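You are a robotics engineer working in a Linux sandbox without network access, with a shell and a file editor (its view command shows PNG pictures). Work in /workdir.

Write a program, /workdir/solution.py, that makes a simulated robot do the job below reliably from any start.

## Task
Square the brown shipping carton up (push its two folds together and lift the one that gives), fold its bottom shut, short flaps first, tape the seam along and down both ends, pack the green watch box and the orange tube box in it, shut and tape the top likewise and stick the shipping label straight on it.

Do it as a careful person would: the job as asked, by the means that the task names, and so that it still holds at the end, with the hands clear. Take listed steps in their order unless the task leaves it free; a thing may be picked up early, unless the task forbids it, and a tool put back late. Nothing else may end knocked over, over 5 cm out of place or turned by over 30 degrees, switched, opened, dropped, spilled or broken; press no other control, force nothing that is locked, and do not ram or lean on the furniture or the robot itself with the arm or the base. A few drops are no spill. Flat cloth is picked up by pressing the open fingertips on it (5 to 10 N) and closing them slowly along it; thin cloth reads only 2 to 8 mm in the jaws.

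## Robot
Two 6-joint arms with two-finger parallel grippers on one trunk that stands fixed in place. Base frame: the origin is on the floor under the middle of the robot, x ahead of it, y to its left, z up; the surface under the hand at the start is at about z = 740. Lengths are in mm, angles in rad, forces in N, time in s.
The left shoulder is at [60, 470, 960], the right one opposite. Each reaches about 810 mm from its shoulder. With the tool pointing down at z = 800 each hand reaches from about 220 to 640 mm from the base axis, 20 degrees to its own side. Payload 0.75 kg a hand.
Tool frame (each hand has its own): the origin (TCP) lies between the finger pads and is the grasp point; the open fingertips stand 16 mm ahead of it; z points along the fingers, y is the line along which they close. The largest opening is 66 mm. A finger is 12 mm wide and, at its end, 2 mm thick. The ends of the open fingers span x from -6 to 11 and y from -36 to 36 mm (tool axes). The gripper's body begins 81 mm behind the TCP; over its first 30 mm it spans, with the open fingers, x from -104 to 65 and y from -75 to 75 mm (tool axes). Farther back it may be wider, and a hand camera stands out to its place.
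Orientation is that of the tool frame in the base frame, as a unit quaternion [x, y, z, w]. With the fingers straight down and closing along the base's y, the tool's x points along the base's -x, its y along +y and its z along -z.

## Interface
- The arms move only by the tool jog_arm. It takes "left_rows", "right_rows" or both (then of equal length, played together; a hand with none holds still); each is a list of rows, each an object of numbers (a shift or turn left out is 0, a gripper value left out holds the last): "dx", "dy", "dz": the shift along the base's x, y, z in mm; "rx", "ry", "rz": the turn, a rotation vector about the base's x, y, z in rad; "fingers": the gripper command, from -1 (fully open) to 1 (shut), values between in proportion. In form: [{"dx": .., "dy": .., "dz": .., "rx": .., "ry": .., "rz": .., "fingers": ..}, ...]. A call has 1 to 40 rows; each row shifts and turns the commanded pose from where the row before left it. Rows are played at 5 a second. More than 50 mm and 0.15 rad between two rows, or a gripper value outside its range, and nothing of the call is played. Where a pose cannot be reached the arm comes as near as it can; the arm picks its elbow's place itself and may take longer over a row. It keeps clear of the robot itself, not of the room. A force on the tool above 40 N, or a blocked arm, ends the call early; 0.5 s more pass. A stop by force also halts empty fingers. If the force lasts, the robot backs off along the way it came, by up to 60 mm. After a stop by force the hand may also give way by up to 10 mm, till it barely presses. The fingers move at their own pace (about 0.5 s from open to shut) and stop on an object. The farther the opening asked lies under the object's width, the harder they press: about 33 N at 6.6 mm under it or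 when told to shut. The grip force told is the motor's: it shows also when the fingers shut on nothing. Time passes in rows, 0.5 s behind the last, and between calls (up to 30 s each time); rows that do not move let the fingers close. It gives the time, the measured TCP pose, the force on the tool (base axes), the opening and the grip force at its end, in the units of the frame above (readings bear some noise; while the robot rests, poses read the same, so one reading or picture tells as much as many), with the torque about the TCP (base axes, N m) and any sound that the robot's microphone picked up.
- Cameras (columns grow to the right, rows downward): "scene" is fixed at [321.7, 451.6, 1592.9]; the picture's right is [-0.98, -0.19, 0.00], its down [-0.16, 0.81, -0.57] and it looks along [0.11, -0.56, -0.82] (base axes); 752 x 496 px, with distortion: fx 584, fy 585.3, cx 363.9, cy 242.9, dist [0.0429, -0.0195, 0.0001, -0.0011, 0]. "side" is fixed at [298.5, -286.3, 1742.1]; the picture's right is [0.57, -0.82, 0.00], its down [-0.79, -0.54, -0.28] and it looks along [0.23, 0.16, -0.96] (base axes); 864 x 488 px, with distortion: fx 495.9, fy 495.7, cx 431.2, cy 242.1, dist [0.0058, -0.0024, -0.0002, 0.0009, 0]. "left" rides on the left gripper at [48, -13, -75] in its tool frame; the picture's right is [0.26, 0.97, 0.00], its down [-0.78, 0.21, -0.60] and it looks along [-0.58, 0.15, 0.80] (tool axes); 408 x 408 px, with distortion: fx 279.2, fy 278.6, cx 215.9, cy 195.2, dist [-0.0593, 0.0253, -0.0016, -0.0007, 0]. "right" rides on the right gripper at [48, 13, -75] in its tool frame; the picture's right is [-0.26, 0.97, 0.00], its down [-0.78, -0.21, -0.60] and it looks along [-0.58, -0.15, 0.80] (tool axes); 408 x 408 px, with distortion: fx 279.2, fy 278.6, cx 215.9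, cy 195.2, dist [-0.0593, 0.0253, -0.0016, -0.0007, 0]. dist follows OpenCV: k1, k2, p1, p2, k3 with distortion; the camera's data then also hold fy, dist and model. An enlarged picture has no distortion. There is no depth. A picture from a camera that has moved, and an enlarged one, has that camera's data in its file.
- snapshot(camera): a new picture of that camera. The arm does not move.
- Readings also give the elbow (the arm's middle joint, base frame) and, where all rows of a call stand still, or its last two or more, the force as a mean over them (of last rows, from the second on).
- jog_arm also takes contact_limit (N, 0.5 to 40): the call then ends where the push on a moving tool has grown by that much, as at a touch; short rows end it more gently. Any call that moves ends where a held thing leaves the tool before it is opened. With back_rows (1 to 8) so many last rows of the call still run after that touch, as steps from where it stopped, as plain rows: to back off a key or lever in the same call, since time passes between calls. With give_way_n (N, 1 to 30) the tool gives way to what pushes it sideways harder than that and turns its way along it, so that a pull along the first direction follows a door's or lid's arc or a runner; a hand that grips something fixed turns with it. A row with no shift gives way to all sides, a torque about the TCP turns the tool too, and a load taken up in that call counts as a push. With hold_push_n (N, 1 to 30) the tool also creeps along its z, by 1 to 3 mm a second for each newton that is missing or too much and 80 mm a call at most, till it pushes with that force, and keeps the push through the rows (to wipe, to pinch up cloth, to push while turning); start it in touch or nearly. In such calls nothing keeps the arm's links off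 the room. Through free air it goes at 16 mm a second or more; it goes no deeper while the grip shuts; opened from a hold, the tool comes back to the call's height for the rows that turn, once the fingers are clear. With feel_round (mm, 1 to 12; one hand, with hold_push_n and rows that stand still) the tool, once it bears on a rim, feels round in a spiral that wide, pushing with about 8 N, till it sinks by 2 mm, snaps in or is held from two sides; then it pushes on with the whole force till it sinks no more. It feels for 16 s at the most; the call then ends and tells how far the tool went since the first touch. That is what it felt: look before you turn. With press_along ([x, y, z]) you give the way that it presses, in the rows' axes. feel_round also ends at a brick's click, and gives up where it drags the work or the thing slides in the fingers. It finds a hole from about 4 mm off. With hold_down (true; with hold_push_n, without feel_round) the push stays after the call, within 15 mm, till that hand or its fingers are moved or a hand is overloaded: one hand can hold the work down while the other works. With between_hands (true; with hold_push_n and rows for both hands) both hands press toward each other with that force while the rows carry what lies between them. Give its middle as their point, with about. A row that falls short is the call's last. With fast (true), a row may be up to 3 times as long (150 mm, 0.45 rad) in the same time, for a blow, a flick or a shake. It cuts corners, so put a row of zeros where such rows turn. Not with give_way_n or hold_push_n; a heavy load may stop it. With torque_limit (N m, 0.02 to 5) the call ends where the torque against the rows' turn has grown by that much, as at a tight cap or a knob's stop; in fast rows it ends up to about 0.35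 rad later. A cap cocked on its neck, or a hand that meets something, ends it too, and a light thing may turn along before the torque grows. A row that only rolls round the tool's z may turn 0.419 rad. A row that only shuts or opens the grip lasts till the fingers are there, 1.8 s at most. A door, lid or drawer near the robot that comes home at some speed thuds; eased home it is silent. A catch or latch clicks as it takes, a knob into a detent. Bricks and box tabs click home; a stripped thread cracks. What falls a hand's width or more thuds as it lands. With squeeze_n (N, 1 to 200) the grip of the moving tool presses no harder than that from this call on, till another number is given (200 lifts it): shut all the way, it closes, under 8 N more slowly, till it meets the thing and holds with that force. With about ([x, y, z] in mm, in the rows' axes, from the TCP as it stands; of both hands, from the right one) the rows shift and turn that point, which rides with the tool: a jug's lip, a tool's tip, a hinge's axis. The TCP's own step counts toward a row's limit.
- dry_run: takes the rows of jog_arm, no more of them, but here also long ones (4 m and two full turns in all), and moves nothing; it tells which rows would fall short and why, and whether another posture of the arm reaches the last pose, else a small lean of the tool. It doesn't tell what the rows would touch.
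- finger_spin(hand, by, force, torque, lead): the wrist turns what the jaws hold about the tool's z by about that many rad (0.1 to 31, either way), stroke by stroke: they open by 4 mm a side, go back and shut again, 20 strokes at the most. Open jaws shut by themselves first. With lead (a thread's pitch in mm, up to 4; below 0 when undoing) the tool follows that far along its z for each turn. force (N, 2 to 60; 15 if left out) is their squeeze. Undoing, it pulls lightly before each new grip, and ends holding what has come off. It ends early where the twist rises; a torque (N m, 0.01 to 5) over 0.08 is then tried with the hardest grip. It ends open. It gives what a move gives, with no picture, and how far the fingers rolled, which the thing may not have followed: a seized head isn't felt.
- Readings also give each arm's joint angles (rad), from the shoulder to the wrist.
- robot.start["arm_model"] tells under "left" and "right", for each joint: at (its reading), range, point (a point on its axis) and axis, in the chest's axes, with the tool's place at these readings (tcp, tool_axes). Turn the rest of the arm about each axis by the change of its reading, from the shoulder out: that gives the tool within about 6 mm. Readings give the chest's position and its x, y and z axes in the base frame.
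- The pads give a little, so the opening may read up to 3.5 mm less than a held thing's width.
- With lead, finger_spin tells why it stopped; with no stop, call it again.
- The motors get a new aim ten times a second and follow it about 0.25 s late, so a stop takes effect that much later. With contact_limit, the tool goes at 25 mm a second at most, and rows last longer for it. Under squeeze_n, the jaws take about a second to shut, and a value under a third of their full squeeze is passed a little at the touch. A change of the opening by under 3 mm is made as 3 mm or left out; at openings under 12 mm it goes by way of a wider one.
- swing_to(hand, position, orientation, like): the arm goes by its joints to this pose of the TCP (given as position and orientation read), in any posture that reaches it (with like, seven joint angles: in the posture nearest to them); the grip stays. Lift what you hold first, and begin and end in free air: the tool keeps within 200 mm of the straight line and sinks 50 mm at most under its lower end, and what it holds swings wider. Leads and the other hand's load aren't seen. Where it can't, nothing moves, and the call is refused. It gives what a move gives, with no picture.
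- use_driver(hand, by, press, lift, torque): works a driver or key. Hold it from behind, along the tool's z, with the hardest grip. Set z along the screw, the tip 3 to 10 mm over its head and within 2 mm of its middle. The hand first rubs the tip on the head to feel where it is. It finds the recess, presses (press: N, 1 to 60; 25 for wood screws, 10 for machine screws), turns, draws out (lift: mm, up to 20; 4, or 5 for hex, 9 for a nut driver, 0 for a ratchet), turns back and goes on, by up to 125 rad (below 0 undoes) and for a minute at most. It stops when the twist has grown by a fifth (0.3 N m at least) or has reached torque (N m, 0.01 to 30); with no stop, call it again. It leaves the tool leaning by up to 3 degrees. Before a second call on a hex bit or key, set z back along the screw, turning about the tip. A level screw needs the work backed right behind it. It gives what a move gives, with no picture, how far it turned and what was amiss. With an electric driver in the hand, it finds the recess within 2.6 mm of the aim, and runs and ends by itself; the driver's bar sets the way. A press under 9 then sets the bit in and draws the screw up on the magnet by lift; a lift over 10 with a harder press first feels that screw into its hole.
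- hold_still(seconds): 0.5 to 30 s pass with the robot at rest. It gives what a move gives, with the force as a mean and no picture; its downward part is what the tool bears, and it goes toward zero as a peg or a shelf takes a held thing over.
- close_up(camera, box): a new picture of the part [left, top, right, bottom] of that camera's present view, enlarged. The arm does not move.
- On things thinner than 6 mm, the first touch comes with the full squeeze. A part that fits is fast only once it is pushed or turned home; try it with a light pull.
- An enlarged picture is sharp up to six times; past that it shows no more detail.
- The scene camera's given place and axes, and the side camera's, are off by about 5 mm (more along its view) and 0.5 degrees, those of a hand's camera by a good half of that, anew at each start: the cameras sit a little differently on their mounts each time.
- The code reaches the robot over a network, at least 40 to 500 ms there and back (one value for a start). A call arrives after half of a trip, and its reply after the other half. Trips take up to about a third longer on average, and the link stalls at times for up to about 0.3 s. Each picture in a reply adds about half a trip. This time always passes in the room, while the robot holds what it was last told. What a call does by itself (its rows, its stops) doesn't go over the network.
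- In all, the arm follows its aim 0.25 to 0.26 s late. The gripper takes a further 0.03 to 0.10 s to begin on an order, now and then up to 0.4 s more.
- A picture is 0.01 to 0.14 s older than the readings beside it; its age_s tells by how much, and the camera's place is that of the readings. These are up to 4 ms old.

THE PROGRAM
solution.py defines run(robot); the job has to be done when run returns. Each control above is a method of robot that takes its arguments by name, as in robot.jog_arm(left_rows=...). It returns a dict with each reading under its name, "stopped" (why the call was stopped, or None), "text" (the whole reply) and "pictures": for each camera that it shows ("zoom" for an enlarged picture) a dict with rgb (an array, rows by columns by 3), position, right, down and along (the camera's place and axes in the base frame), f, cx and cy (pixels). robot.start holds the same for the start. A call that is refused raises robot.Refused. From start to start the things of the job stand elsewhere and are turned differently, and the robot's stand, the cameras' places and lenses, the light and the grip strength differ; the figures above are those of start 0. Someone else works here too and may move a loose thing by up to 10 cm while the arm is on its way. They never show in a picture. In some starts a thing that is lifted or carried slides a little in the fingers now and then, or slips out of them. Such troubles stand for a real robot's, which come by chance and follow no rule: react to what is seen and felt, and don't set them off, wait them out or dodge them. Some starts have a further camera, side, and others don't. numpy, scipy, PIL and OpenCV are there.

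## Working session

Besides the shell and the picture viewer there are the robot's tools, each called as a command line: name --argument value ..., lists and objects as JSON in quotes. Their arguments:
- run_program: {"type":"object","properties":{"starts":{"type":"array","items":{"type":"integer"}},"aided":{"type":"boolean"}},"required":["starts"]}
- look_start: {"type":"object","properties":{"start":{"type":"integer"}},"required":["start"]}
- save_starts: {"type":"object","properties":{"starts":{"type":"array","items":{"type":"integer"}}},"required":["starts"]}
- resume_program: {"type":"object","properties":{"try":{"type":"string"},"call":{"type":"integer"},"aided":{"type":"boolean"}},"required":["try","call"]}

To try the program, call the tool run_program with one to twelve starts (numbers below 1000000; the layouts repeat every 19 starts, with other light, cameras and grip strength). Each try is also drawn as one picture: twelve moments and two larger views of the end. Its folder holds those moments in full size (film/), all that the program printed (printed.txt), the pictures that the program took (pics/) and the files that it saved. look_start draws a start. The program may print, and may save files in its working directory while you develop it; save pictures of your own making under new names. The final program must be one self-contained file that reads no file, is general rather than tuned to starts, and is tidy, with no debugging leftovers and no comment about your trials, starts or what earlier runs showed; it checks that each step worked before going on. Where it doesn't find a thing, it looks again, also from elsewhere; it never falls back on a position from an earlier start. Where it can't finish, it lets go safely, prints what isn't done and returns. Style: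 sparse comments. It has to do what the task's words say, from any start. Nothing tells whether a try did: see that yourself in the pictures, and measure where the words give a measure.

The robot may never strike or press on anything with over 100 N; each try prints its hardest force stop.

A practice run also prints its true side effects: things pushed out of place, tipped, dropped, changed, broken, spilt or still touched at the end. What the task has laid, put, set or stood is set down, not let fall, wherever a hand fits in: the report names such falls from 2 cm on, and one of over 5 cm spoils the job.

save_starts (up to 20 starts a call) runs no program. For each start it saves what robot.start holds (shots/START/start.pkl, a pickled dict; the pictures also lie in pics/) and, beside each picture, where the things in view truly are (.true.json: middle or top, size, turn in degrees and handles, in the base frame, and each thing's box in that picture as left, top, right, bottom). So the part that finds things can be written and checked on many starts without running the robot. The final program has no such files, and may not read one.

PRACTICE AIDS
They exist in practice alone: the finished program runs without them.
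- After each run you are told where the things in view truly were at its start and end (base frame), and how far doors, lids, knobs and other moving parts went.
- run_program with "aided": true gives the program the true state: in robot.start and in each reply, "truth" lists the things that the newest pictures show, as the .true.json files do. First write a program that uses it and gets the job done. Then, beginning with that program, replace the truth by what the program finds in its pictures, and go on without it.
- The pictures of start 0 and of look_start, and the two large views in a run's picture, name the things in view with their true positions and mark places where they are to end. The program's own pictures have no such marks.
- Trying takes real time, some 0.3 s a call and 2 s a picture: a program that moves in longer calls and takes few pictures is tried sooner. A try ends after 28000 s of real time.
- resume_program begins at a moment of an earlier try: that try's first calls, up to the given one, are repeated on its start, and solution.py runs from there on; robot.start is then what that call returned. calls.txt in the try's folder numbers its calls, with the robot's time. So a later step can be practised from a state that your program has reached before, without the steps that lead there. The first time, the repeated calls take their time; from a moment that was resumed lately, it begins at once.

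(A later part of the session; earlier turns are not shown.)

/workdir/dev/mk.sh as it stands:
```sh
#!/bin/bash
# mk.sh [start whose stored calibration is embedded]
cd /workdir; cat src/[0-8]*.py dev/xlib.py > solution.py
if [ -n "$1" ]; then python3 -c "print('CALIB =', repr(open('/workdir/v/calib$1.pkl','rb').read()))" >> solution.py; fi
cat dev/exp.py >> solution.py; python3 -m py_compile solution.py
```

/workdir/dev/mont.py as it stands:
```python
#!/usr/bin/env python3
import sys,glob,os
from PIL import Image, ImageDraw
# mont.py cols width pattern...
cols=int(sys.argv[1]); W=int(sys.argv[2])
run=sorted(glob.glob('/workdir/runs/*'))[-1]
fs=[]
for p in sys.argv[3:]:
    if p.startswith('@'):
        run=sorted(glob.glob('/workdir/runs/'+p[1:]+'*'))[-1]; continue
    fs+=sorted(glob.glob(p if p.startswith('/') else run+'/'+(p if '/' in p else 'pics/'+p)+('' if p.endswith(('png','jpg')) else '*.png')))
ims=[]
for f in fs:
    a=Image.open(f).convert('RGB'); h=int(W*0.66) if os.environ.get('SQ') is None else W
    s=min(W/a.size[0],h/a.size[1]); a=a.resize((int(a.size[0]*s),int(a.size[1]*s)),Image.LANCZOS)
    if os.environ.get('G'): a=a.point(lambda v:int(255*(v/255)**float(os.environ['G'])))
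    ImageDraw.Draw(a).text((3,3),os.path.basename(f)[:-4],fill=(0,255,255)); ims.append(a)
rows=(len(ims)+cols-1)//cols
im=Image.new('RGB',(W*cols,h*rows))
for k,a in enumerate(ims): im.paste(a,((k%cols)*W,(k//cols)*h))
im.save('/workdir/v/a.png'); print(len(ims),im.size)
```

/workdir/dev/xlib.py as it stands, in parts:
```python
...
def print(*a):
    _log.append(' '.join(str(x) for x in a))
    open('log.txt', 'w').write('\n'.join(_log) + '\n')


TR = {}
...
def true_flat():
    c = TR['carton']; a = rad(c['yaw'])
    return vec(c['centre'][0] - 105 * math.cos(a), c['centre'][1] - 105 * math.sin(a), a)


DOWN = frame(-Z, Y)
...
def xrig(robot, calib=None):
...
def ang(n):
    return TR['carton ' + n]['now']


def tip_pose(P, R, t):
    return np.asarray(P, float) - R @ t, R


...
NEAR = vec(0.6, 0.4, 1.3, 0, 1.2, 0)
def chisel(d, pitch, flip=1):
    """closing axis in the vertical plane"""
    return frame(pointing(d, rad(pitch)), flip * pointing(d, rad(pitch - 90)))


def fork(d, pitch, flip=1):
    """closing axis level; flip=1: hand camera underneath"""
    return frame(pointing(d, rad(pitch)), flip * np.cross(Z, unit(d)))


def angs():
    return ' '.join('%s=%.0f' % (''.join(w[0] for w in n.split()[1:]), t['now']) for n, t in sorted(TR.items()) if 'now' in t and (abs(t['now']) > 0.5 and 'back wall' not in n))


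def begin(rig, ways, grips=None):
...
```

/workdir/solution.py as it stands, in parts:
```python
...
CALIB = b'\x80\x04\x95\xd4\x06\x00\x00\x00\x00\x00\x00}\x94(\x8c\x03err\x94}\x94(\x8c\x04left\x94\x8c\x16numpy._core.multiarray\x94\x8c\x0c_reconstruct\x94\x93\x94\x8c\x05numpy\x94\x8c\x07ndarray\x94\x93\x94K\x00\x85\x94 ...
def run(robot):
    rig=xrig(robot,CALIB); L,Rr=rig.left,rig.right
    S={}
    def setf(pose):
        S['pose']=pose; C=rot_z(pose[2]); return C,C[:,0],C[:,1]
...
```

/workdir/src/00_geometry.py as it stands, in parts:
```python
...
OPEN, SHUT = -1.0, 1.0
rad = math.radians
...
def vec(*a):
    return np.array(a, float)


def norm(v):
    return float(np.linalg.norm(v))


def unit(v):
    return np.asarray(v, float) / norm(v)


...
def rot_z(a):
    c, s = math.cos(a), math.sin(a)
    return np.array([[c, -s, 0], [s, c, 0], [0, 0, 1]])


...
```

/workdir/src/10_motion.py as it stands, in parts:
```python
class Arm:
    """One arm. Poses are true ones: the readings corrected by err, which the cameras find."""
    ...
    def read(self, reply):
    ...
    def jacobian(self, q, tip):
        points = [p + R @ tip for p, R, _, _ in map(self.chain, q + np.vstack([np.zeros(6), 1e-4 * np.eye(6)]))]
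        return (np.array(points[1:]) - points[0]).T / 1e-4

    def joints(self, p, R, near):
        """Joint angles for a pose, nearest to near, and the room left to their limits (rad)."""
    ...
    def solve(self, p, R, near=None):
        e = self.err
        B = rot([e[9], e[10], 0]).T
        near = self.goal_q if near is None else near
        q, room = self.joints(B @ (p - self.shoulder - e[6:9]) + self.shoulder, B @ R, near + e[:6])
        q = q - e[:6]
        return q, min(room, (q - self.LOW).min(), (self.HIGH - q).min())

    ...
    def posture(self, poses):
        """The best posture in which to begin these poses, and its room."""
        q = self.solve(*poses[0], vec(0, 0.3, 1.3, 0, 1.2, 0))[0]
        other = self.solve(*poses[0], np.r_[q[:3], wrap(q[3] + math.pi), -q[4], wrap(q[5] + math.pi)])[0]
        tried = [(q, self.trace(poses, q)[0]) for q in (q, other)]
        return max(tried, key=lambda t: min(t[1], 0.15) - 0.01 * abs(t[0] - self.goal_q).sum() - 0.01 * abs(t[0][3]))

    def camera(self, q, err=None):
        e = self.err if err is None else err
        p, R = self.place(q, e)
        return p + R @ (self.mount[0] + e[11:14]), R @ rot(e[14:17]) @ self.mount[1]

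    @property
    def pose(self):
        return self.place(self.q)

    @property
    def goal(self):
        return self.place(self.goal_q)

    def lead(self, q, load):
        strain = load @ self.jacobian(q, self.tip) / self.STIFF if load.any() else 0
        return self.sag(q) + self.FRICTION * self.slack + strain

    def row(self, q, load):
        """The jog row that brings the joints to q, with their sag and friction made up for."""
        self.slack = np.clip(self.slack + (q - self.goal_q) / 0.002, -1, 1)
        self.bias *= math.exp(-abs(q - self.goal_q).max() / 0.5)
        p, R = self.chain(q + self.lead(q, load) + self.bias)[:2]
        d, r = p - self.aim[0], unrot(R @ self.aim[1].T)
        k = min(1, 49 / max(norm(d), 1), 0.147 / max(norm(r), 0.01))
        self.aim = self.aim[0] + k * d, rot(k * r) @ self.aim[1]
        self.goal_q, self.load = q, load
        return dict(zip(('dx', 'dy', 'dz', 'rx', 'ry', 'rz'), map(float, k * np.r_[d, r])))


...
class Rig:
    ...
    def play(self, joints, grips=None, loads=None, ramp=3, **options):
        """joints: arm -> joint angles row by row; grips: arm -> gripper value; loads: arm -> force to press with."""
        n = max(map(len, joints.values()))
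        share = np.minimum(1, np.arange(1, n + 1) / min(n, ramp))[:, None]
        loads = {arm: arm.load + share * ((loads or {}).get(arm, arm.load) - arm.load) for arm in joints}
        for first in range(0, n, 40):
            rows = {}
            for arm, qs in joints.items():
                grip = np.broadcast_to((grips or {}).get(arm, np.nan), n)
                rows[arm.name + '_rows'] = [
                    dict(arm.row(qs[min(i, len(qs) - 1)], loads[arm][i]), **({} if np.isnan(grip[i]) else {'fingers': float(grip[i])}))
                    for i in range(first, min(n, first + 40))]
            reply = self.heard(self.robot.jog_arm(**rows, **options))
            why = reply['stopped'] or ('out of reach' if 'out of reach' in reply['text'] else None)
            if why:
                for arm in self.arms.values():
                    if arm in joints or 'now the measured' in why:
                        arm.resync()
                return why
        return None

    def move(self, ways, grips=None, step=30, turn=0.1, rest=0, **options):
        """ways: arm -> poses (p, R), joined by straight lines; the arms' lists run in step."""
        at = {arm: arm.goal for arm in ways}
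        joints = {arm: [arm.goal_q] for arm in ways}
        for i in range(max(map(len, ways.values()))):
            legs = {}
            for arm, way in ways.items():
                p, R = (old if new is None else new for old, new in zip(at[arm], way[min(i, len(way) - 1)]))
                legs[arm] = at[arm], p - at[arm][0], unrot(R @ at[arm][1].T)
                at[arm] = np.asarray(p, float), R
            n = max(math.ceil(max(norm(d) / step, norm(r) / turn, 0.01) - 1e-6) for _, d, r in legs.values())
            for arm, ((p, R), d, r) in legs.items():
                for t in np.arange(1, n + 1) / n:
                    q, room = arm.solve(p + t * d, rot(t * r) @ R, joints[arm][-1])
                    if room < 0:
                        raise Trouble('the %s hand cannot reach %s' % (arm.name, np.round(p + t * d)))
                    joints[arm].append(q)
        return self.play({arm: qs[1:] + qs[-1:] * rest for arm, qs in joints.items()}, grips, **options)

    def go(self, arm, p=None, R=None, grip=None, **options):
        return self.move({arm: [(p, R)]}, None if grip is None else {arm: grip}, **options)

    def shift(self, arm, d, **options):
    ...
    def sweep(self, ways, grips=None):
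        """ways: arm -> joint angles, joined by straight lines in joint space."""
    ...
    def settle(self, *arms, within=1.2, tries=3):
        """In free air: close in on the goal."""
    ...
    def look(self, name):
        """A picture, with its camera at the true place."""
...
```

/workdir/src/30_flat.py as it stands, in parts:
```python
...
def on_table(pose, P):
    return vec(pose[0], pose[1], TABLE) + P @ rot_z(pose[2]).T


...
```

```bash
cd /workdir; dev/lg; dev/mont.py 3 560 '*scene'
```

```text
press L [-194.9  -29.4  242.1] R [169.6   1.9  13. ] F [ 1.3 -0.6  1. ] [ 0.1 -0.1  2.7] lw=2 [430.0, -148.0, 742.0] -90.0 0
drag L [-194.9  -29.5  241.7] R [156.1  38.8  12.4] F [ 0.3 -0.4  1.4] [-6.8 -3.4  8.4] lw=2 [463.0, -134.0, 742.0] -88.0 0
up L [-195.   -29.6  241. ] R [199.    1.5 147.8] F [-0.7  0.5  1.6] [ 3.9  3.2 -0.7] lw=2 [464.0, -134.0, 742.0] -88.0 0
posture left [ 0.9  0.8  1.1  0.2  0.5 -0.2] room -0.02
posture right [ 0.9 -0.1  2.4  2.  -0.6  0.2] room 0.15
ready L [ 77.  -13.1  15.3] R [ 234.7 -135.6    4.6] F [-6.6  8.8 16.6] [-1.7 -1.2  1.7] lw=2 [466.0, -137.0, 742.0] -88.0 0
in L [ 77.1 -13.   15.3] R [ 236.  -124.5    2.5] F [-4.8  6.6 16.8] [-2.6 -1.6  2. ] lw=2 [466.0, -137.0, 742.0] -88.0 0
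6 L [ 77.2 -12.9  15.3] R [ 236.6 -124.3   11.4] F [-4.8  5.7 17.1] [-1.5  0.1 -5.2] bbf=-5 lw=2 [466.0, -137.0, 742.0] -88.0 0
15 L [ 77.5 -12.8  15.3] R [ 237.1 -122.6   18. ] F [-3.3  2.7 15.2] [-3.  -0.8 -7. ] bbf=-10 lw=2 [466.0, -137.0, 742.0] -88.0 0
30 L [76.2 -9.9 15.2] R [ 239.7 -111.9   29.5] F [-0.2  1.2 15. ] [-2.7 -2.3 -7.7] bbf=-18 lw=2 [471.0, -136.0, 742.0] -86.0 0
50 L [73.  -4.3 15.4] R [241.8 -94.3  39.8] F [-0.8  3.1 14.3] [-2.6 -2.9 -7.2] bbf=-27 lw=2 [478.0, -132.0, 742.0] -83.0 0
80 L [69.1  1.8 15.1] R [240.3 -66.1  51.6] F [ 1.4  3.4 13.2] [-6.6 -5.8 -0.5] bbf=-38 lw=2 [488.0, -127.0, 742.0] -79.0 0
112 L [66.8  5.5 14.9] R [237.1 -40.6  49.1] F [ 2.5  2.5 13.1] [-6.9 -4.5  0. ] bbf=-42 lw=2 [495.0, -124.0, 742.0] -75.0 0
back L [67.   5.3 14.8] R [ 234.6 -110.7  108.8] F [ 2.4  1.7 13.3] [ 2.8  1.9 -2.1] bbf=-17 lw=2 [495.0, -124.0, 742.0] -75.0 0
rest L [ 74.2 -14.6  89.8] R [ 235.1 -111.5  108.6] F [ 0.7 -2.  -2.8] [ 3.   1.9 -2.1] bbf=-17 lw=2 [490.0, -122.0, 742.0] -74.0 0
posture right [ 0.2  0.1  2.5 -1.1 -0.4  0.6] room 0.10
posture left [ 0.8  0.7  1.4 -2.1 -0.4  0.3] room 0.11
pinned L [-13.3 -30.9   0.4] R [306.5 -97.5  11. ] F [ 2.8 -8.7  4.4] [-1.9 -1.1 18.3] bbf=-1 fbf=1 lw=2 [492.0, -121.0, 746.0] -75.0 2
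under L [ -1.5 -22.7   0.5] R [306.5 -97.4  10.7] F [-15.1  18.3  20. ] [-0.7 -0.9 18.2] bbf=-1 fbf=1 lw=2 [492.0, -121.0, 746.0] -75.0 2
A 5 L [ -1.8 -23.1   0.7] R [306.5 -97.1  10.9] F [ 0.8 -1.4 -1.4] [-1.7 -0.7 19.5] bbf=-1 fbf=1 lw=2 [492.0, -121.0, 746.0] -75.0 2
A 12 L [  5.1 -21.   24.7] R [306.4 -96.9  10.9] F [-0.5  0.1 -2.2] [-1.2 -1.2 19. ] bbf=-1 fbf=1 lbf=-1 lw=2 [494.0, -122.0, 746.0] -75.0 2
A 25 L [ 17.7 -22.7  66.5] R [297.1 -95.8  11. ] F [-0.3  0.4 -3.1] [ 1.8 -0.5 17.8] bbf=-1 fbf=1 lbf=-1 lw=2 [494.0, -122.0, 746.0] -75.0 2
A 45 L [ 20.6 -22.3 119.4] R [256.6 -97.5  12.4] F [ 0.  -0.1 -1.6] [-1.1 -2.3 22.7] bbf=-1 fbf=1 lbf=-1 lw=2 [494.0, -122.0, 746.0] -75.0 2
A 70 L [ 31.8 -24.3 162.7] R [192.6 -96.7  14.2] F [-0.9 -0.5 -2.2] [-2.4 -2.1 22.1] bbf=-1 fbf=1 lbf=-1 lw=2 [494.0, -122.0, 743.0] -75.0 1
A 90 L [ 43.9 -23.5 182.9] R [140.5 -98.5  13.2] F [-5.1  4.6 -1.2] [-2.  -1.7 19.6] bbf=-1 fbf=1 lbf=-1 lw=2 [521.0, -129.0, 743.0] -89.0 1
A 105 L [ 62.5 -22.8 178.1] R [111.2 -98.4  13.4] F [-4.9  5.9 -0.3] [-2.4 -3.3 20. ] bbf=-1 fbf=1 lbf=-1 lw=2 [521.0, -129.0, 743.0] -89.0 1
A 120 L [ 78.5 -24.2 161.4] R [102.6 -93.    9.8] F [-6.   5.8 -0.1] [ -0.9 -10.   20.7] bbf=-1 fbf=1 lbf=-1 lw=2 [520.0, -130.0, 743.0] -89.0 1
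released L [-79.1 -23.  201.3] R [102.1 -92.7   9.8] F [ 3.9 -3.9 -0.9] [ -1.1 -10.7  20.4] bbf=-1 fbf=1 lbf=-1 lw=2 [520.0, -129.0, 743.0] -89.0 1
end L [-80.6 -23.8 201.9] R [ 101.9 -113.3   40.8] F [ 3.1 -2.7 -1.2] [ 2.8  2.4 -3.3] bbf=-8 fbf=1 lbf=-1 lw=2 [508.0, -121.0, 742.0] -83.0 0
6 (1680, 738)
```

View /workdir/v/a.png

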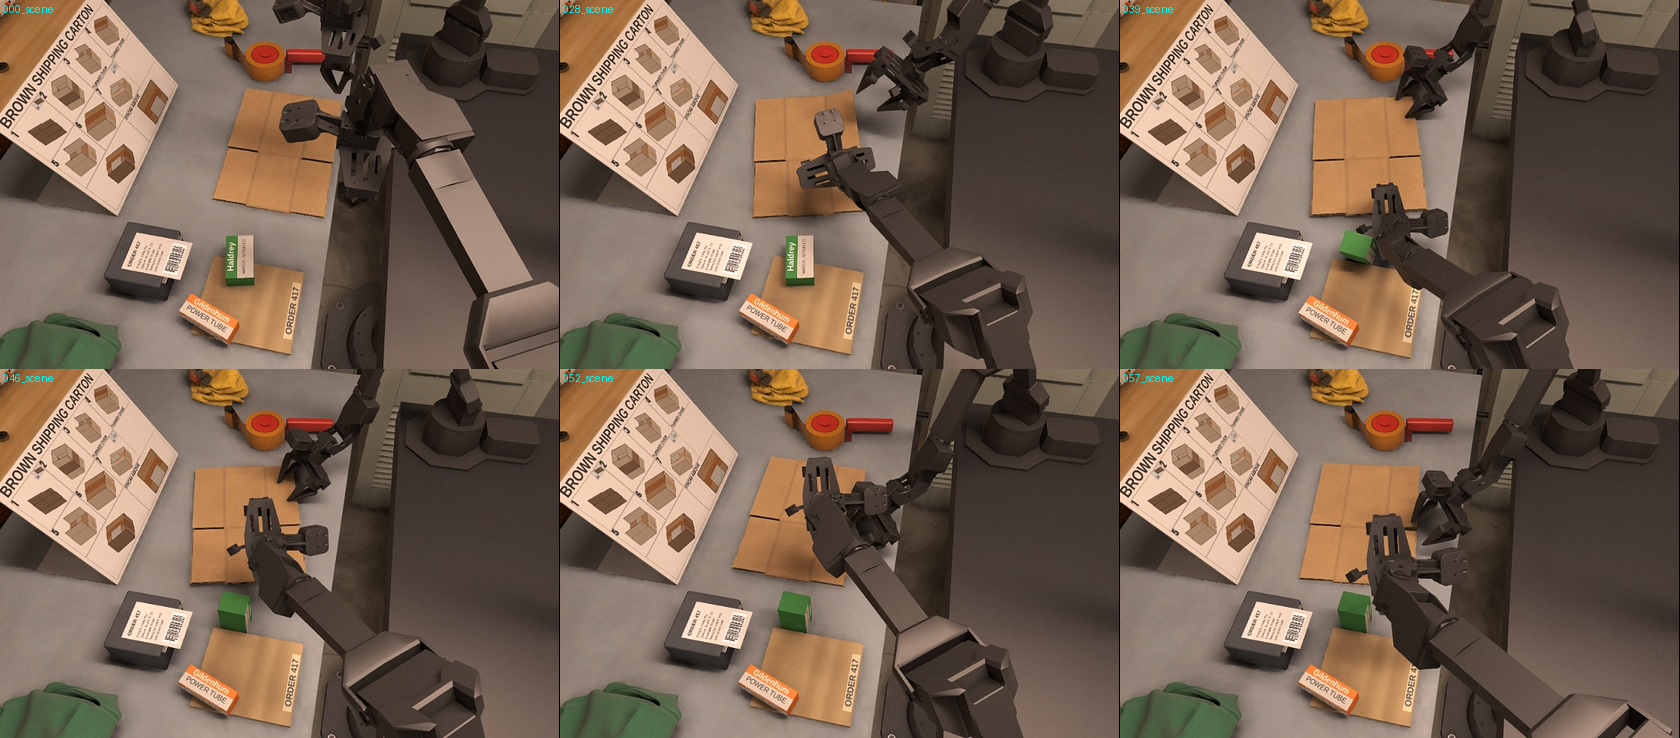

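```bash
cd /workdir
python3 - <<'E'
p='src/10_motion.py'; s=open(p).read()
s=s.replace("""        loads = {arm: arm.load + share * ((loads or {}).get(arm, arm.load) - arm.load) for arm in joints}
""","""        loads = {arm: (loads or {}).get(arm, arm.load) for arm in joints}
        loads = {arm: f if np.ndim(f) == 2 else arm.load + share * (f - arm.load) for arm, f in loads.items()}
""")
s=s.replace('''    def move(self, ways, grips=None, step=30, turn=0.1, rest=0, **options):
        """ways: arm -> poses (p, R), joined by straight lines; the arms' lists run in step."""
        at = {arm: arm.goal for arm in ways}
''','''    def move(self, ways, grips=None, loads=None, step=30, turn=0.1, rest=0, **options):
        """ways: arm -> poses (p, R), joined by straight lines; the arms' lists run in step. A load is one force, or one a pose."""
        at, ends = {arm: arm.goal for arm in ways}, [0]
''')
s=s.replace('''                    joints[arm].append(q)
        return self.play({arm: qs[1:] + qs[-1:] * rest for arm, qs in joints.items()}, grips, **options)''','''                    joints[arm].append(q)
            ends.append(ends[-1] + n)
        rows = np.arange(1, ends[-1] + rest + 1)
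        loads = {arm: f if np.ndim(f) == 1 else np.column_stack([np.interp(rows, ends, c) for c in np.vstack([arm.load, f]).T])
                 for arm, f in (loads or {}).items()}
        return self.play({arm: qs[1:] + qs[-1:] * rest for arm, qs in joints.items()}, grips, loads, **options)''')
open(p,'w').write(s)
E
cat > dev/exp.py <<'E'
def run(robot):
    rig=xrig(robot,CALIB); L,Rr=rig.left,rig.right
    S={}
    def setf(pose):
        S['pose']=pose; C=rot_z(pose[2]); return C,C[:,0],C[:,1]
    C,ex,ey=setf(true_flat()); W=lambda *p:on_table(S['pose'],vec(*p))
    def tips(tag):
        C=rot_z(S['pose'][2]); c=TR['carton']
        print(tag,'L',(L.pose[0]+L.pose[1]@L.tip-W(0,0,0))@C,'R',(Rr.pose[0]+Rr.pose[1]@Rr.tip-W(0,0,0))@C,'F',L.force,Rr.force,'op %.1f'%Rr.opening,angs(),c['centre'],c['yaw'],c['tilt'])
    L.tip=vec(0,0,16); Rr.tip=vec(0,0,16)
    RD=fork(ey,90)
    pd=lambda *p:tip_pose(W(*p),RD,Rr.tip)
    rig.sweep({Rr:[Rr.solve(*pd(170,0,120),NEAR)[0]],L:[L.solve(vec(400,150,1000),DOWN,NEAR)[0]]},{Rr:OPEN,L:OPEN})
    rig.move({Rr:[pd(170,0,20)]}); rig.settle(Rr)
    rig.move({Rr:[pd(170,0,12)]},loads={Rr:-8*Z}); tips('press')
    rig.move({Rr:[pd(160,42,12)]},step=8); tips('drag')
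    p,R=Rr.pose; rig.move({Rr:[(p+5*Z,R)]},loads={Rr:0*Z},step=2); rig.move({Rr:[pd(200,0,150)]}); tips('up')
    C,ex,ey=setf(true_flat())
    RL=fork(rot_z(0.2)@ex,46); L.tip=vec(6,0,16); pl=lambda *p:tip_pose(W(*p),RL,L.tip)
    RC=chisel(ey,48); Rr.tip=vec(0,-33,16); pr=lambda *p:tip_pose(W(*p),RC,Rr.tip)
    begin(rig,{L:[pl(85,-20,130),pl(85,-20,14)],Rr:[pr(228,-138,130),pr(228,-138,4),pr(228,-90,67)]})
    rig.move({L:[pl(85,-20,20)],Rr:[pr(228,-138,4.5)]}); rig.settle(L,Rr)
    rig.move({L:[pl(85,-20,10)],Rr:[pr(228,-137,4.5)]},loads={L:-18*Z}); tips('ready')
    rig.move({Rr:[pr(228,-123,4.5)]},step=5); tips('in')
    for a in (6,15,30,45,58):
        t=rad(a); e=W(228,-53-76*math.cos(t),8.7+76*math.sin(t))+RC[:,2]*(9+a/12)
        rig.move({Rr:[tip_pose(e,RC,Rr.tip)]},loads={Rr:min(1,a/22)*3.5*(ey*math.sin(t)+Z*math.cos(t))},step=6); tips(a)
    t=rad(18); e=W(228,-53-76*math.cos(t),8.7+76*math.sin(t))+RC[:,2]*5
    rig.move({Rr:[tip_pose(e,RC,Rr.tip)]},loads={Rr:0*Z},step=10); tips('back')
    C,ex,ey=setf(true_flat())
    al=rad(-ang('back bottom flap')); RG=chisel(ey,40); Rr.tip=vec(0,0,0)
    pg=lambda x,r:(W(x,-53-r*math.cos(al),10.5+r*math.sin(al)),RG)
    rig.move({Rr:[pg(215,90)]},{Rr:-0.3}); rig.move({L:[pl(85,-20,14),pl(60,-20,60),pl(-60,-20,150)]},{L:SHUT},loads={L:0*Z})
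    rig.move({Rr:[pg(185,80),pg(185,46)]},step=10); rig.settle(Rr); tips('in'); rig.look('scene'); rig.look('right')
    rig.go(Rr,grip=SHUT,rest=4); tips('shut'); rig.look('scene')
    RH=chisel(ey,math.degrees(al))
    rig.move({Rr:[(Rr.goal[0]+60*Z,RH),(vec(370,-130,1035),RH)]},step=20); tips('lifted'); rig.look('scene')
    for n in ('left wall','back wall','back bottom flap','left bottom flap'): print(TR['carton '+n])
    D=vec(*TR['carton left wall']['pivot']); B=vec(*TR['carton back wall']['pivot']); u=unit(B-D); ax=-vec(*TR['carton left wall']['axis']); up=np.cross(u,ax)
    print(D,u,ax,up)
    L.tip=vec(0,0,16)
    def pa(th,off=0):
        t=rad(th); n=-u*math.sin(t)+up*math.cos(t)
        return tip_pose(D-45*ax+128*(-u*math.cos(t)-up*math.sin(t))+(5+off)*n,chisel(-Y,50-th*0.42),L.tip),n
    begin(rig,{L:[pa(0,50)[0]]+[pa(t)[0] for t in range(0,131,20)]})
    for th in (0,10,20,35,50,70,90,105,120):
        pose,n=pa(th); rig.move({L:[pose]},loads={L:-n*4*min(1,th/20)},step=10); tips('th %d'%th); print('    ',TR['carton left wall']['pivot'],TR['carton back wall']['pivot'])
        if th in (50,120): rig.look('scene')
    rig.move({L:[pa(100)[0],pa(70)[0],pa(70,40)[0]]},loads={L:0*Z},step=15); tips('released'); rig.look('scene')
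E
dev/mk.sh 0; python3 dev/sim.py 0 | cut -c1-90 | grep -v "^[0-9A]"
```

```text
press L [-193.  -30.  244.] R [170.  -0.  12.] F [-0.4  0.5 -0.9] [-0.1 -0.1  0.3] op 65.9
drag L [-193.  -30.  244.] R [160.  42.  12.] F [-0.4  0.5 -0.9] [-0.1 -0.1  0.3] op 65.9 
up L [-193.  -30.  244.] R [200.  -0. 150.] F [-0.4  0.5 -0.9] [-0.1 -0.1  0.3] op 65.9 lw
posture left [ 0.9  0.9  0.9  0.5  0.7 -0.7] room 0.13
posture right [ 1.1 -0.1  2.5 -1.1  0.7 -2.9] room 0.18
ready L [ 85. -20.  10.] R [ 228.  -137.     4.5] F [-0.4  0.5 -0.9] [-0.1 -0.1  0.3] op 6
in L [ 85. -20.  10.] R [ 228.  -123.     4.5] F [-0.4  0.5 -0.9] [-0.1 -0.1  0.3] op 65.9
back L [ 85. -20.  10.] R [ 228.  -121.9   28.5] F [-0.4  0.5 -0.9] [-0.1 -0.1  0.3] op 65
in L [-60. -20. 150.] R [185.  -99.   10.5] F [-0.4  0.5 -0.9] [-0.1 -0.1  0.3] op 65.9 lw
shut L [-60. -20. 150.] R [185.  -99.   10.5] F [-0.4  0.5 -0.9] [-0.1 -0.1  0.3] op 65.9 
lifted L [-60. -20. 150.] R [ 87. -60. 295.] F [-0.4  0.5 -0.9] [-0.1 -0.1  0.3] op 65.9 l
{'name': 'brown shipping carton left wall', 'centre': [430.0, -118.0, 748.0], 'moves': 'tu
{'name': 'brown shipping carton back wall', 'centre': [431.0, -298.0, 751.0], 'moves': 'tu
{'name': 'brown shipping carton back bottom flap', 'centre': [340.0, -298.0, 751.0], 'hand
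{'name': 'brown shipping carton left bottom flap', 'centre': [343.0, -118.0, 748.0], 'hand
[ 431. -193.  749.] [ 0. -1.  0.] [ 1.  0. -0.] [0. 0. 1.]
posture left [ 0.9  0.8  1.3  0.8  0.6 -2.8] room -1.22
th 0 L [ 22.5 -44.6  14. ] R [ 87. -60. 295.] F [-0.4  0.5 -0.9] [-0.1 -0.1  0.3] op 65.9 
     [431.0, -193.0, 749.0] [432.0, -403.0, 749.0]Traceback (most recent call last):
  File "/workdir/dev/sim.py", line 28, in <module>
    try: G['run'](Robot())
         ~~~~~~~~^^^^^^^^^
  File "solution.py", line 750, in run
    pose,n=pa(th); rig.move({L:[pose]},loads={L:-n*4*min(1,th/20)},step=10); tips('th %d'%th); print('    ',TR['carton left wall']['pivot'],TR['carton back wall']['pivot'])
                   ~~~~~~~~^^^^^^^^^^^^^^^^^^^^^^^^^^^^^^^^^^^^^^^^^^^^^^^^
  File "solution.py", line 298, in move
    raise Trouble('the %s hand cannot reach %s' % (arm.name, np.round(p + t * d)))
sol.Trouble: the left hand cannot reach [385. -55. 759.]
```

```bash
cd /workdir; sed -i 's/pr(228,-90,67)\]})/pr(228,-90,67),(W(185,-90,40),chisel(ey,40)),(vec(370,-130,1035),chisel(ey,30))]})/' dev/exp.py; dev/mk.sh 0; python3 dev/sim.py 0 2>&1| grep posture
```

```text
posture left [ 0.9  0.9  0.9  0.5  0.7 -0.7] room 0.13
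posture right [ 1.1 -0.1  2.5  2.  -0.7  0.3] room 0.29
posture left [ 0.9  0.8  1.3  0.8  0.6 -2.8] room -1.22
```

run_program --starts '[0]' --aided true

```text
start 0: the program crashed; ended at 50 s after 36 calls; force stops 0; side effects: post watch is still touched; picture: runs/023_start0/film.png
truly, at the start (base frame, mm): brown shipping carton middle [430.0, -148.0, 742.0], turned -90.0 degrees; green watch box middle [455.0, 100.0, 770.0], turned -77.0 degrees; brown shipping carton inside top [383.0, -148.0, 818.0], turned -90.0 degrees; orange tube box middle [483.0, 223.0, 768.0], turned 162.0 degrees; shipping label middle [604.0, 140.0, 815.0], turned -90.0 degrees; brown shipping carton left bottom flap middle [343.0, -118.0, 748.0], turned to 0.0 degrees (shut 90.0, open 0.0); brown shipping carton front bottom flap middle [339.0, -148.0, 742.0], turned to 0.0 degrees (shut 90.0, open 0.0); brown shipping carton left wall middle [430.0, -118.0, 748.0], turned to 2.0 degrees (shut 90.0, open 0.0); brown shipping carton back bottom flap middle [340.0, -298.0, 751.0], turned to 0.0 degrees (shut 90.0, open 0.0); order board middle [420.0, 170.0, 744.0], turned -90.0 degrees; brown shipping carton back wall middle [431.0, -298.0, 751.0], turned to 178.0 degrees (shut 90.0, open 0.0); brown shipping carton left top flap middle [517.0, -117.0, 748.0], turned to 0.0 degrees (shut 90.0, open 0.0); brown shipping carton front top flap middle [522.0, -147.0, 742.0], turned to 0.0 degrees (shut 90.0, open 0.0); brown shipping carton back top flap middle [523.0, -297.0, 751.0], turned to 0.0 degrees (shut 90.0, open 0.0)
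truly, at the end (base frame, mm): brown shipping carton middle [518.0, -126.0, 742.0], turned -83.0 degrees; green watch box middle [454.0, 98.0, 773.0], turned -77.0 degrees; brown shipping carton inside top [471.0, -132.0, 818.0], turned -83.0 degrees; orange tube box middle [483.0, 225.0, 768.0], turned 162.0 degrees; shipping label middle [604.0, 140.0, 815.0], turned -90.0 degrees; brown shipping carton left bottom flap middle [428.0, -106.0, 749.0], turned to -1.3 degrees (shut 90.0, open 0.0); brown shipping carton left wall middle [515.0, -96.0, 748.0], turned to 2.0 degrees (shut 90.0, open 0.0); brown shipping carton back bottom flap middle [445.0, -285.0, 757.0], turned to -9.5 degrees (shut 90.0, open 0.0); brown shipping carton front bottom flap middle [427.0, -137.0, 743.0], turned to 1.3 degrees (shut 90.0, open 0.0); brown shipping carton left top flap middle [601.0, -86.0, 748.0], turned to 0.0 degrees (shut 90.0, open 0.0); brown shipping carton front top flap middle [609.0, -116.0, 742.0], turned to 0.0 degrees (shut 90.0, open 0.0); brown shipping carton back wall middle [535.0, -275.0, 751.0], turned to 178.0 degrees (shut 90.0, open 0.0); order board middle [420.0, 172.0, 744.0], turned -90.0 degrees; label feeder middle [630.0, 140.0, 777.0], turned -90.0 degrees; brown shipping carton back top flap middle [626.0, -265.0, 751.0], turned to 0.0 degrees (shut 90.0, open 0.0); red tape gun middle [495.0, -510.0, 769.0], turned 10.0 degrees
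truly, parts that move: brown shipping carton left bottom flap turns from 90 (shut) to 0 (open) degrees: 0 at the start, -1.3 to 0.3 on the way, -1.3 at the end; brown shipping carton front bottom flap turns from 90 (shut) to 0 (open) degrees: 0 at the start, 0 to 1.8 on the way, 1.3 at the end; brown shipping carton left wall turns from 90 (shut) to 0 (open) degrees: 2 at the start, 2 to 2 on the way, 2 at the end; brown shipping carton back bottom flap turns from 90 (shut) to 0 (open) degrees: 0 at the start, -41.6 to 0 on the way, -9.5 at the end; brown shipping carton back wall turns from 90 (shut) to 0 (open) degrees: 178 at the start, 178 to 178 on the way, 178 at the end; brown shipping carton left top flap turns from 90 (shut) to 0 (open) degrees: 0 at the start, 0 to 0 on the way, 0 at the end; brown shipping carton front top flap turns from 90 (shut) to 0 (open) degrees: 0 at the start, 0 to 0 on the way, 0 at the end; brown shipping carton back top flap turns from 90 (shut) to 0 (open) degrees: 0 at the start, 0 to 0 on the way, 0 at the end
Traceback (most recent call last):
  File "solution.py", line 750, in run
    pose,n=pa(th); rig.move({L:[pose]},loads={L:-n*4*min(1,th/20)},step=10); tips('th %d'%th); print('    ',TR['carton left wall']['pivot'],TR['carton back wall']['pivot'])
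                   ~~~~~~~~^^^^^^^^^^^^^^^^^^^^^^^^^^^^^^^^^^^^^^^^^^^^^^^^
  File "solution.py", line 298, in move
    raise Trouble('the %s hand cannot reach %s' % (arm.name, np.round(p + t * d)))
<run_path>.Trouble: the left hand cannot reach [464. -39. 743.]
```

```bash
cd /workdir; dev/lg; dev/mont.py 4 480 '*scene' '*right'
```

```text
press L [-195.2  -29.1  242.5] R [170.2   0.2  13.1] F [ 0.  -0.1  1.2] [ 0.2 -0.2  0.6] op 65.9 lw=2 [430.0, -148.0, 742.0] -90.0 0
drag L [-195.2  -29.2  242.1] R [156.5  38.7  12.4] F [ 0.2 -0.3  1.4] [-6.9 -3.3  8.4] op 65.9 lw=2 [465.0, -136.0, 742.0] -90.0 0
up L [-195.3  -29.4  241.5] R [198.9   1.7 148.2] F [-0.5  0.4  1.1] [ 3.6  2.7 -0.5] op 65.9 lw=2 [465.0, -136.0, 742.0] -90.0 0
posture left [ 0.9  0.9  0.8  0.5  0.8 -0.8] room 0.07
posture right [ 1.  -0.1  2.4  2.  -0.7  0.2] room 0.26
ready L [ 84.7 -22.6  10.8] R [ 226.6 -136.7    3.3] F [-5.2  7.8 19. ] [-1.8 -1.   2.4] op 65.9 lw=2 [465.0, -136.0, 742.0] -90.0 0
in L [ 84.9 -22.4  10.8] R [ 227.9 -126.9    2. ] F [-6.3  7.7 18.2] [-5.  -2.6  3.5] op 65.9 lw=2 [465.0, -136.0, 742.0] -90.0 0
6 L [ 85.2 -22.2  10.9] R [ 227.8 -125.8    5.8] F [-4.8  7.2 16.9] [-2.5  0.2 -3.7] op 65.9 bbf=-1 lw=2 [465.0, -137.0, 742.0] -90.0 0
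15 L [ 85.5 -21.6  11.1] R [ 228.8 -123.6   15.6] F [-3.8  4.6 17.1] [-3.  -0.7 -5.8] op 65.9 bbf=-8 lw=2 [466.0, -137.0, 742.0] -90.0 0
30 L [ 85.2 -19.   11.5] R [ 231.3 -114.9   31. ] F [-2.6  3.4 14.2] [-5.1 -0.9 -8. ] op 65.9 bbf=-20 lw=2 [469.0, -137.0, 742.0] -89.0 0
45 L [ 84.1 -16.4  11.4] R [ 232.2 -102.2   45.8] F [-1.6  4.1 14.6] [-4.3 -2.3 -6.8] op 65.9 bbf=-32 lw=2 [472.0, -135.0, 742.0] -87.0 0
58 L [ 82.5 -13.9  11.3] R [232.9 -88.5  56. ] F [-0.6  2.5 13.6] [-5.3 -1.8 -5.8] op 65.9 bbf=-42 lw=2 [476.0, -134.0, 742.0] -86.0 0
back L [ 82.6 -14.   11.3] R [ 226.7 -121.5   27. ] F [-1.6  4.1 13.6] [-0.1  0.2  1.6] op 65.9 bbf=-18 lw=2 [476.0, -134.0, 742.0] -86.0 0
in L [-58.8 -19.7 144.9] R [183.8 -93.7  27.7] F [ 3.  -2.  -2.6] [10.5  4.3 16.8] op 40.0 bbf=-17 lw=2 [510.0, -128.0, 742.0] -85.0 0
shut L [-58.9 -19.8 145.3] R [ 184.2 -102.1   20.4] F [ 3.2 -1.8 -1.6] [ 0.7 -0.7 17.2] op 3.3 bbf=-1 fbf=2 lbf=-1 lw=2 rbf=2 [512.0, -128.0, 744.0] -85.0 2
  NOTE stopped in row 4 (right hand): the held thing left the tool; the commanded pose is now the measured one
lifted L [-59.2 -19.8 145.3] R [ 188.3 -101.8   59.8] F [ 0.   0.9 -0.8] [-0.4 -0.8 -0.5] op 0.0 bbf=-10 fbf=1 lbf=-1 lw=2 rbf=1 [518.0, -126.0, 742.0] -83.0 0
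{'name': 'brown shipping carton left wall', 'centre': [515.0, -96.0, 748.0], 'moves': 'turns', 'axis': [-0.99, -0.11, 0.0], 'pivot': [523.0, -171.0, 749.0], 'now': 2.0, 'shut_open': [90.0, 0.0]}
{'name': 'brown shipping carton back wall', 'centre': [535.0, -275.0, 751.0], 'moves': 'turns', 'axis': [-0.99, -0.11, 0.0], 'pivot': [547.0, -379.0, 749.0], 'now': 178.0, 'shut_open': [90.0, 0.0]}
{'name': 'brown shipping carton back bottom flap', 'centre': [445.0, -285.0, 757.0], 'handles': [[419.0, -323.0, 762.0]], 'moves': 'turns', 'axis': [0.11, -0.99, 0.0], 'pivot': [482.0, -281.0, 751.0], 'now': -9.5, 'shut_open': [90.0, 0.0]}
{'name': 'brown shipping carton left bottom flap', 'centre': [428.0, -106.0, 749.0], 'handles': [[401.0, -133.0, 751.0]], 'moves': 'turns', 'axis': [0.11, -0.99, 0.03], 'pivot': [466.0, -102.0, 748.0], 'now': -1.3, 'shut_open': [90.0, 0.0]}
[ 523. -171.  749.] [ 0.1 -1.   0. ] [ 1.   0.1 -0. ] [0. 0. 1.]
posture left [ 0.7  1.   1.   0.7  0.8 -2.8] room -1.84
th 0 L [26.4 -5.4 25.3] R [ 188.2 -101.8   59.7] F [-3.8  2.9 12.6] [-0.2  0.  -1. ] op 0.0 bbf=-10 fbf=1 lbf=-1 lw=2 rbf=1 [518.0, -126.0, 742.0] -83.0 0
     [523.0, -171.0, 749.0] [547.0, -379.0, 749.0]
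Traceback (most recent call last):
  File "solution.py", line 750, in run
    pose,n=pa(th); rig.move({L:[pose]},loads={L:-n*4*min(1,th/20)},step=10); tips('th %d'%th); print('    ',TR['carton left wall']['pivot'],TR['carton back wall']['pivot'])
                   ~~~~~~~~^^^^^^^^^^^^^^^^^^^^^^^^^^^^^^^^^^^^^^^^^^^^^^^^
  File "solution.py", line 298, in move
    raise Trouble('the %s hand cannot reach %s' % (arm.name, np.round(p + t * d)))
<run_path>.Trouble: the left hand cannot reach [464. -39. 743.]
6 (1920, 632)
```

View /workdir/v/a.png

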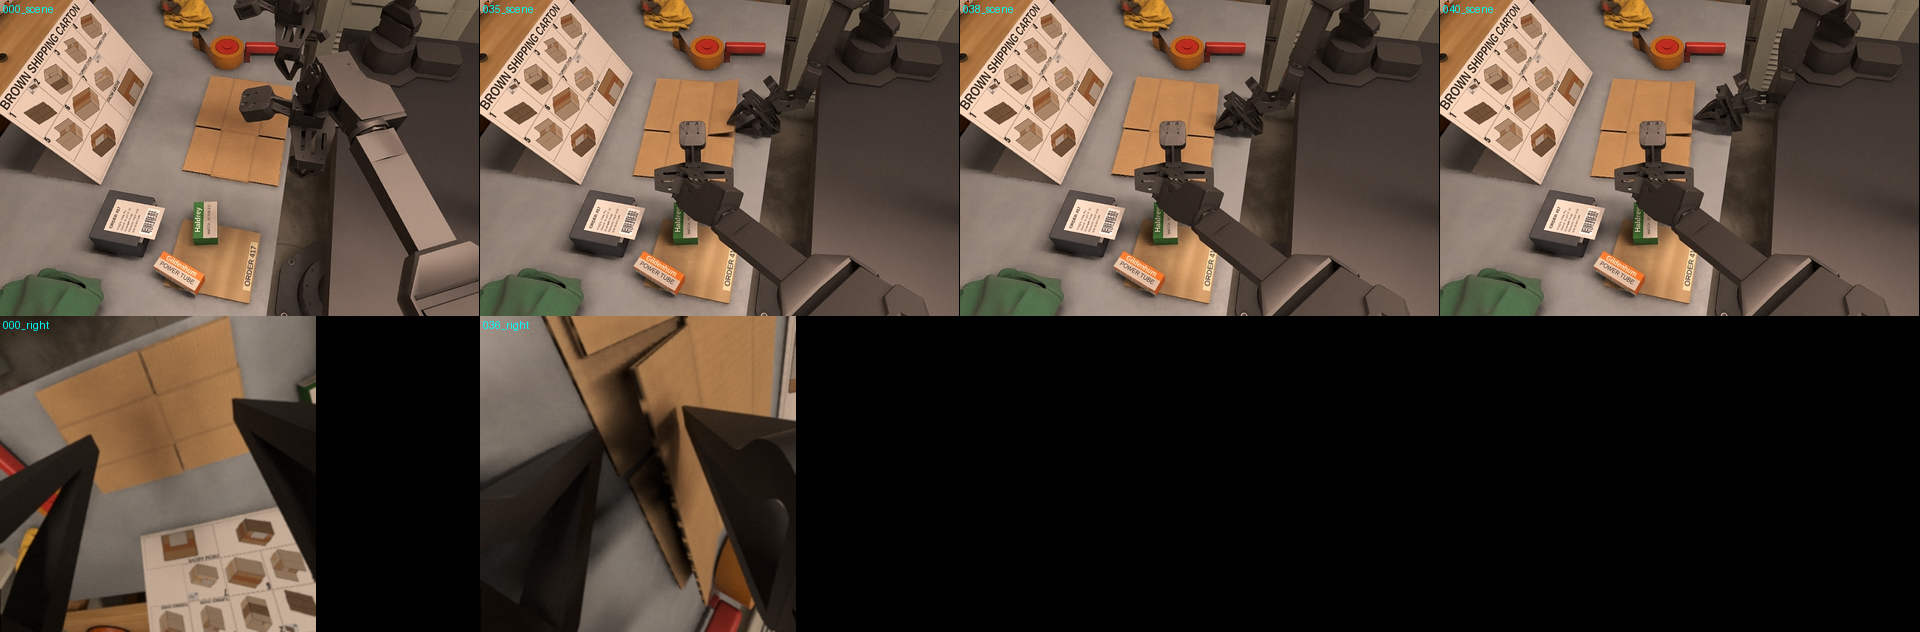

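```bash
cd /workdir; python3 - <<'E'
p='src/10_motion.py'; s=open(p).read()
s=s.replace('''    def lead(self, q, load):''','''    @property
    def point(self):
        return self.pose[0] + self.pose[1] @ self.tip

    @property
    def lag(self):
        return self.goal[0] + self.goal[1] @ self.tip - self.point

    def more(self, axes=np.eye(3), most=20):
        """The load that would make up the tip's present lag along these axes."""
        A = np.atleast_2d(axes)
        J = self.jacobian(self.q, self.tip)
        f = self.load + A.T @ A @ np.linalg.inv(J / self.STIFF @ J.T + 0.2 * np.eye(3)) @ A.T @ A @ self.lag
        along = A.T @ A @ f
        return f - along * max(0, 1 - most / max(norm(along), 1e-6))

    def lead(self, q, load):''')
open(p,'w').write(s)
p='dev/exp.py'; s=open(p).read()
a=s.index("    for a in (6,15,30,45,58)"); b=s.index("    rig.go(Rr,grip=SHUT")
s=s[:a]+'''    for a in (6,14,24,36,48,60,70,72):
        t=rad(a); e=W(228,-53-76*math.cos(t),8.7+76*math.sin(t))+RC[:,2]*(8+a/12); n=ey*math.sin(t)+Z*math.cos(t)
        f=(min(9,max(Rr.more(n)@n,min(1,a/22)*6)))*n
        fl=L.more([X,Y],10)-(f-Rr.load)*vec(1,1,0)*0.5
        rig.move({Rr:[tip_pose(e,RC,Rr.tip)],L:[(None,None)]},loads={Rr:f,L:fl},step=6); tips(a); print('    ',f,fl)
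    t=rad(44); e=W(228,-53-76*math.cos(t),8.7+76*math.sin(t))+RC[:,2]*5-8*RC[:,1]
    rig.move({Rr:[tip_pose(e,RC,Rr.tip)],L:[(None,None)]},loads={Rr:0*Z,L:-22*Z},step=10); tips('back')
    C,ex,ey=setf(true_flat())
    al=rad(-ang('back bottom flap')); RG=chisel(ey,max(42,math.degrees(al))); Rr.tip=vec(0,0,0)
    pg=lambda x,r:(W(x,-53-r*math.cos(al),10.5+r*math.sin(al)),RG)
    rig.move({Rr:[pg(228,80)]},{Rr:-0.3}); rig.move({L:[pl(85,-20,14),pl(60,-20,60),pl(-60,-20,150)]},{L:SHUT},loads={L:0*Z})
    rig.move({Rr:[pg(190,70),pg(190,36)]},step=10); rig.settle(Rr); tips('in'); rig.look('scene'); rig.look('right')
'''+s[b:]
s=s.replace("loads={L:-18*Z}","loads={L:-22*Z}").replace("loads={L:-n*4*","loads={L:-n*6*")
s=s.replace("    for n in ('left wall'","    if Rr.opening<2: return\n    for n in ('left wall'")
open(p,'w').write(s)
E
dev/mk.sh 0; python3 dev/sim.py 0 2>&1| grep -A3 "^72"
```

```text
72 L [ 85. -20.  10.] R [228.  -67.1  70.6] F [-0.4  0.5 -0.9] [-0.1 -0.1  0.3] op 65.9 lw=2 [430.0, -148.0, 742.0] -90.0 0
     [5.7 0.  1.9] [ -2.9  -0.  -22. ]
back L [ 85. -20.  10.] R [ 228.  -110.3   52.4] F [-0.4  0.5 -0.9] [-0.1 -0.1  0.3] op 65.9 lw=2 [430.0, -148.0, 742.0] -90.0 0
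in L [-60. -20. 150.] R [190.  -89.   10.5] F [-0.4  0.5 -0.9] [-0.1 -0.1  0.3] op 65.9 lw=2 [430.0, -148.0, 742.0] -90.0 0
```

run_program --starts '[0]' --aided true

```text
start 0: the program ran to its end; ended at 50 s after 37 calls; force stops 0; side effects: post carton back bottom is still touched; post carton front bottom is still touched; picture: runs/024_start0/film.png
truly, at the start (base frame, mm): brown shipping carton middle [430.0, -148.0, 742.0], turned -90.0 degrees; green watch box middle [455.0, 100.0, 770.0], turned -77.0 degrees; brown shipping carton inside top [383.0, -148.0, 818.0], turned -90.0 degrees; orange tube box middle [483.0, 223.0, 768.0], turned 162.0 degrees; shipping label middle [604.0, 140.0, 815.0], turned -90.0 degrees; brown shipping carton left bottom flap middle [343.0, -118.0, 748.0], turned to 0.0 degrees (shut 90.0, open 0.0); brown shipping carton front bottom flap middle [339.0, -148.0, 742.0], turned to 0.0 degrees (shut 90.0, open 0.0); brown shipping carton left wall middle [430.0, -118.0, 748.0], turned to 2.0 degrees (shut 90.0, open 0.0); brown shipping carton back bottom flap middle [340.0, -298.0, 751.0], turned to 0.0 degrees (shut 90.0, open 0.0); order board middle [420.0, 170.0, 744.0], turned -90.0 degrees; brown shipping carton back wall middle [431.0, -298.0, 751.0], turned to 178.0 degrees (shut 90.0, open 0.0); brown shipping carton left top flap middle [517.0, -117.0, 748.0], turned to 0.0 degrees (shut 90.0, open 0.0); brown shipping carton front top flap middle [522.0, -147.0, 742.0], turned to 0.0 degrees (shut 90.0, open 0.0); brown shipping carton back top flap middle [523.0, -297.0, 751.0], turned to 0.0 degrees (shut 90.0, open 0.0)
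truly, at the end (base frame, mm): brown shipping carton middle [536.0, -64.0, 981.0], turned -112.0 degrees; green watch box middle [455.0, 100.0, 770.0], turned -77.0 degrees; brown shipping carton inside top [491.0, -41.0, 1056.0], turned -112.0 degrees; orange tube box middle [483.0, 223.0, 768.0], turned 162.0 degrees; shipping label middle [604.0, 140.0, 815.0], turned -90.0 degrees; brown shipping carton back bottom flap middle [396.0, -166.0, 1018.0], turned to -10.5 degrees (shut 90.0, open 0.0); brown shipping carton right bottom flap middle [388.0, -198.0, 1001.0], turned to 0.6 degrees (shut 90.0, open 0.0); brown shipping carton front bottom flap middle [451.0, -31.0, 978.0], turned to 0.4 degrees (shut 90.0, open 0.0); brown shipping carton left bottom flap middle [466.0, -2.0, 989.0], turned to -0.4 degrees (shut 90.0, open 0.0); brown shipping carton back wall middle [481.0, -200.0, 1015.0], turned to 172.6 degrees (shut 90.0, open 0.0); brown shipping carton left wall middle [547.0, -35.0, 992.0], turned to 7.4 degrees (shut 90.0, open 0.0); order board middle [420.0, 170.0, 744.0], turned -90.0 degrees; brown shipping carton back top flap middle [566.0, -234.0, 1019.0], turned to 0.0 degrees (shut 90.0, open 0.0); brown shipping carton left top flap middle [628.0, -67.0, 995.0], turned to 0.0 degrees (shut 90.0, open 0.0); brown shipping carton front top flap middle [621.0, -98.0, 984.0], turned to 0.0 degrees (shut 90.0, open 0.0); label feeder middle [630.0, 140.0, 777.0], turned -90.0 degrees
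truly, parts that move: brown shipping carton left bottom flap turns from 90 (shut) to 0 (open) degrees: 0 at the start, -0.4 to 0.3 on the way, -0.4 at the end; brown shipping carton front bottom flap turns from 90 (shut) to 0 (open) degrees: 0 at the start, 0 to 0.8 on the way, 0.4 at the end; brown shipping carton left wall turns from 90 (shut) to 0 (open) degrees: 2 at the start, 2 to 7.4 on the way, 7.4 at the end; brown shipping carton back bottom flap turns from 90 (shut) to 0 (open) degrees: 0 at the start, -68.4 to 0 on the way, -10.5 at the end; brown shipping carton back wall turns from 90 (shut) to 0 (open) degrees: 178 at the start, 172.6 to 178 on the way, 172.6 at the end; brown shipping carton left top flap turns from 90 (shut) to 0 (open) degrees: 0 at the start, 0 to 0 on the way, 0 at the end; brown shipping carton front top flap turns from 90 (shut) to 0 (open) degrees: 0 at the start, 0 to 0 on the way, 0 at the end; brown shipping carton back top flap turns from 90 (shut) to 0 (open) degrees: 0 at the start, 0 to 0 on the way, 0 at the end
```

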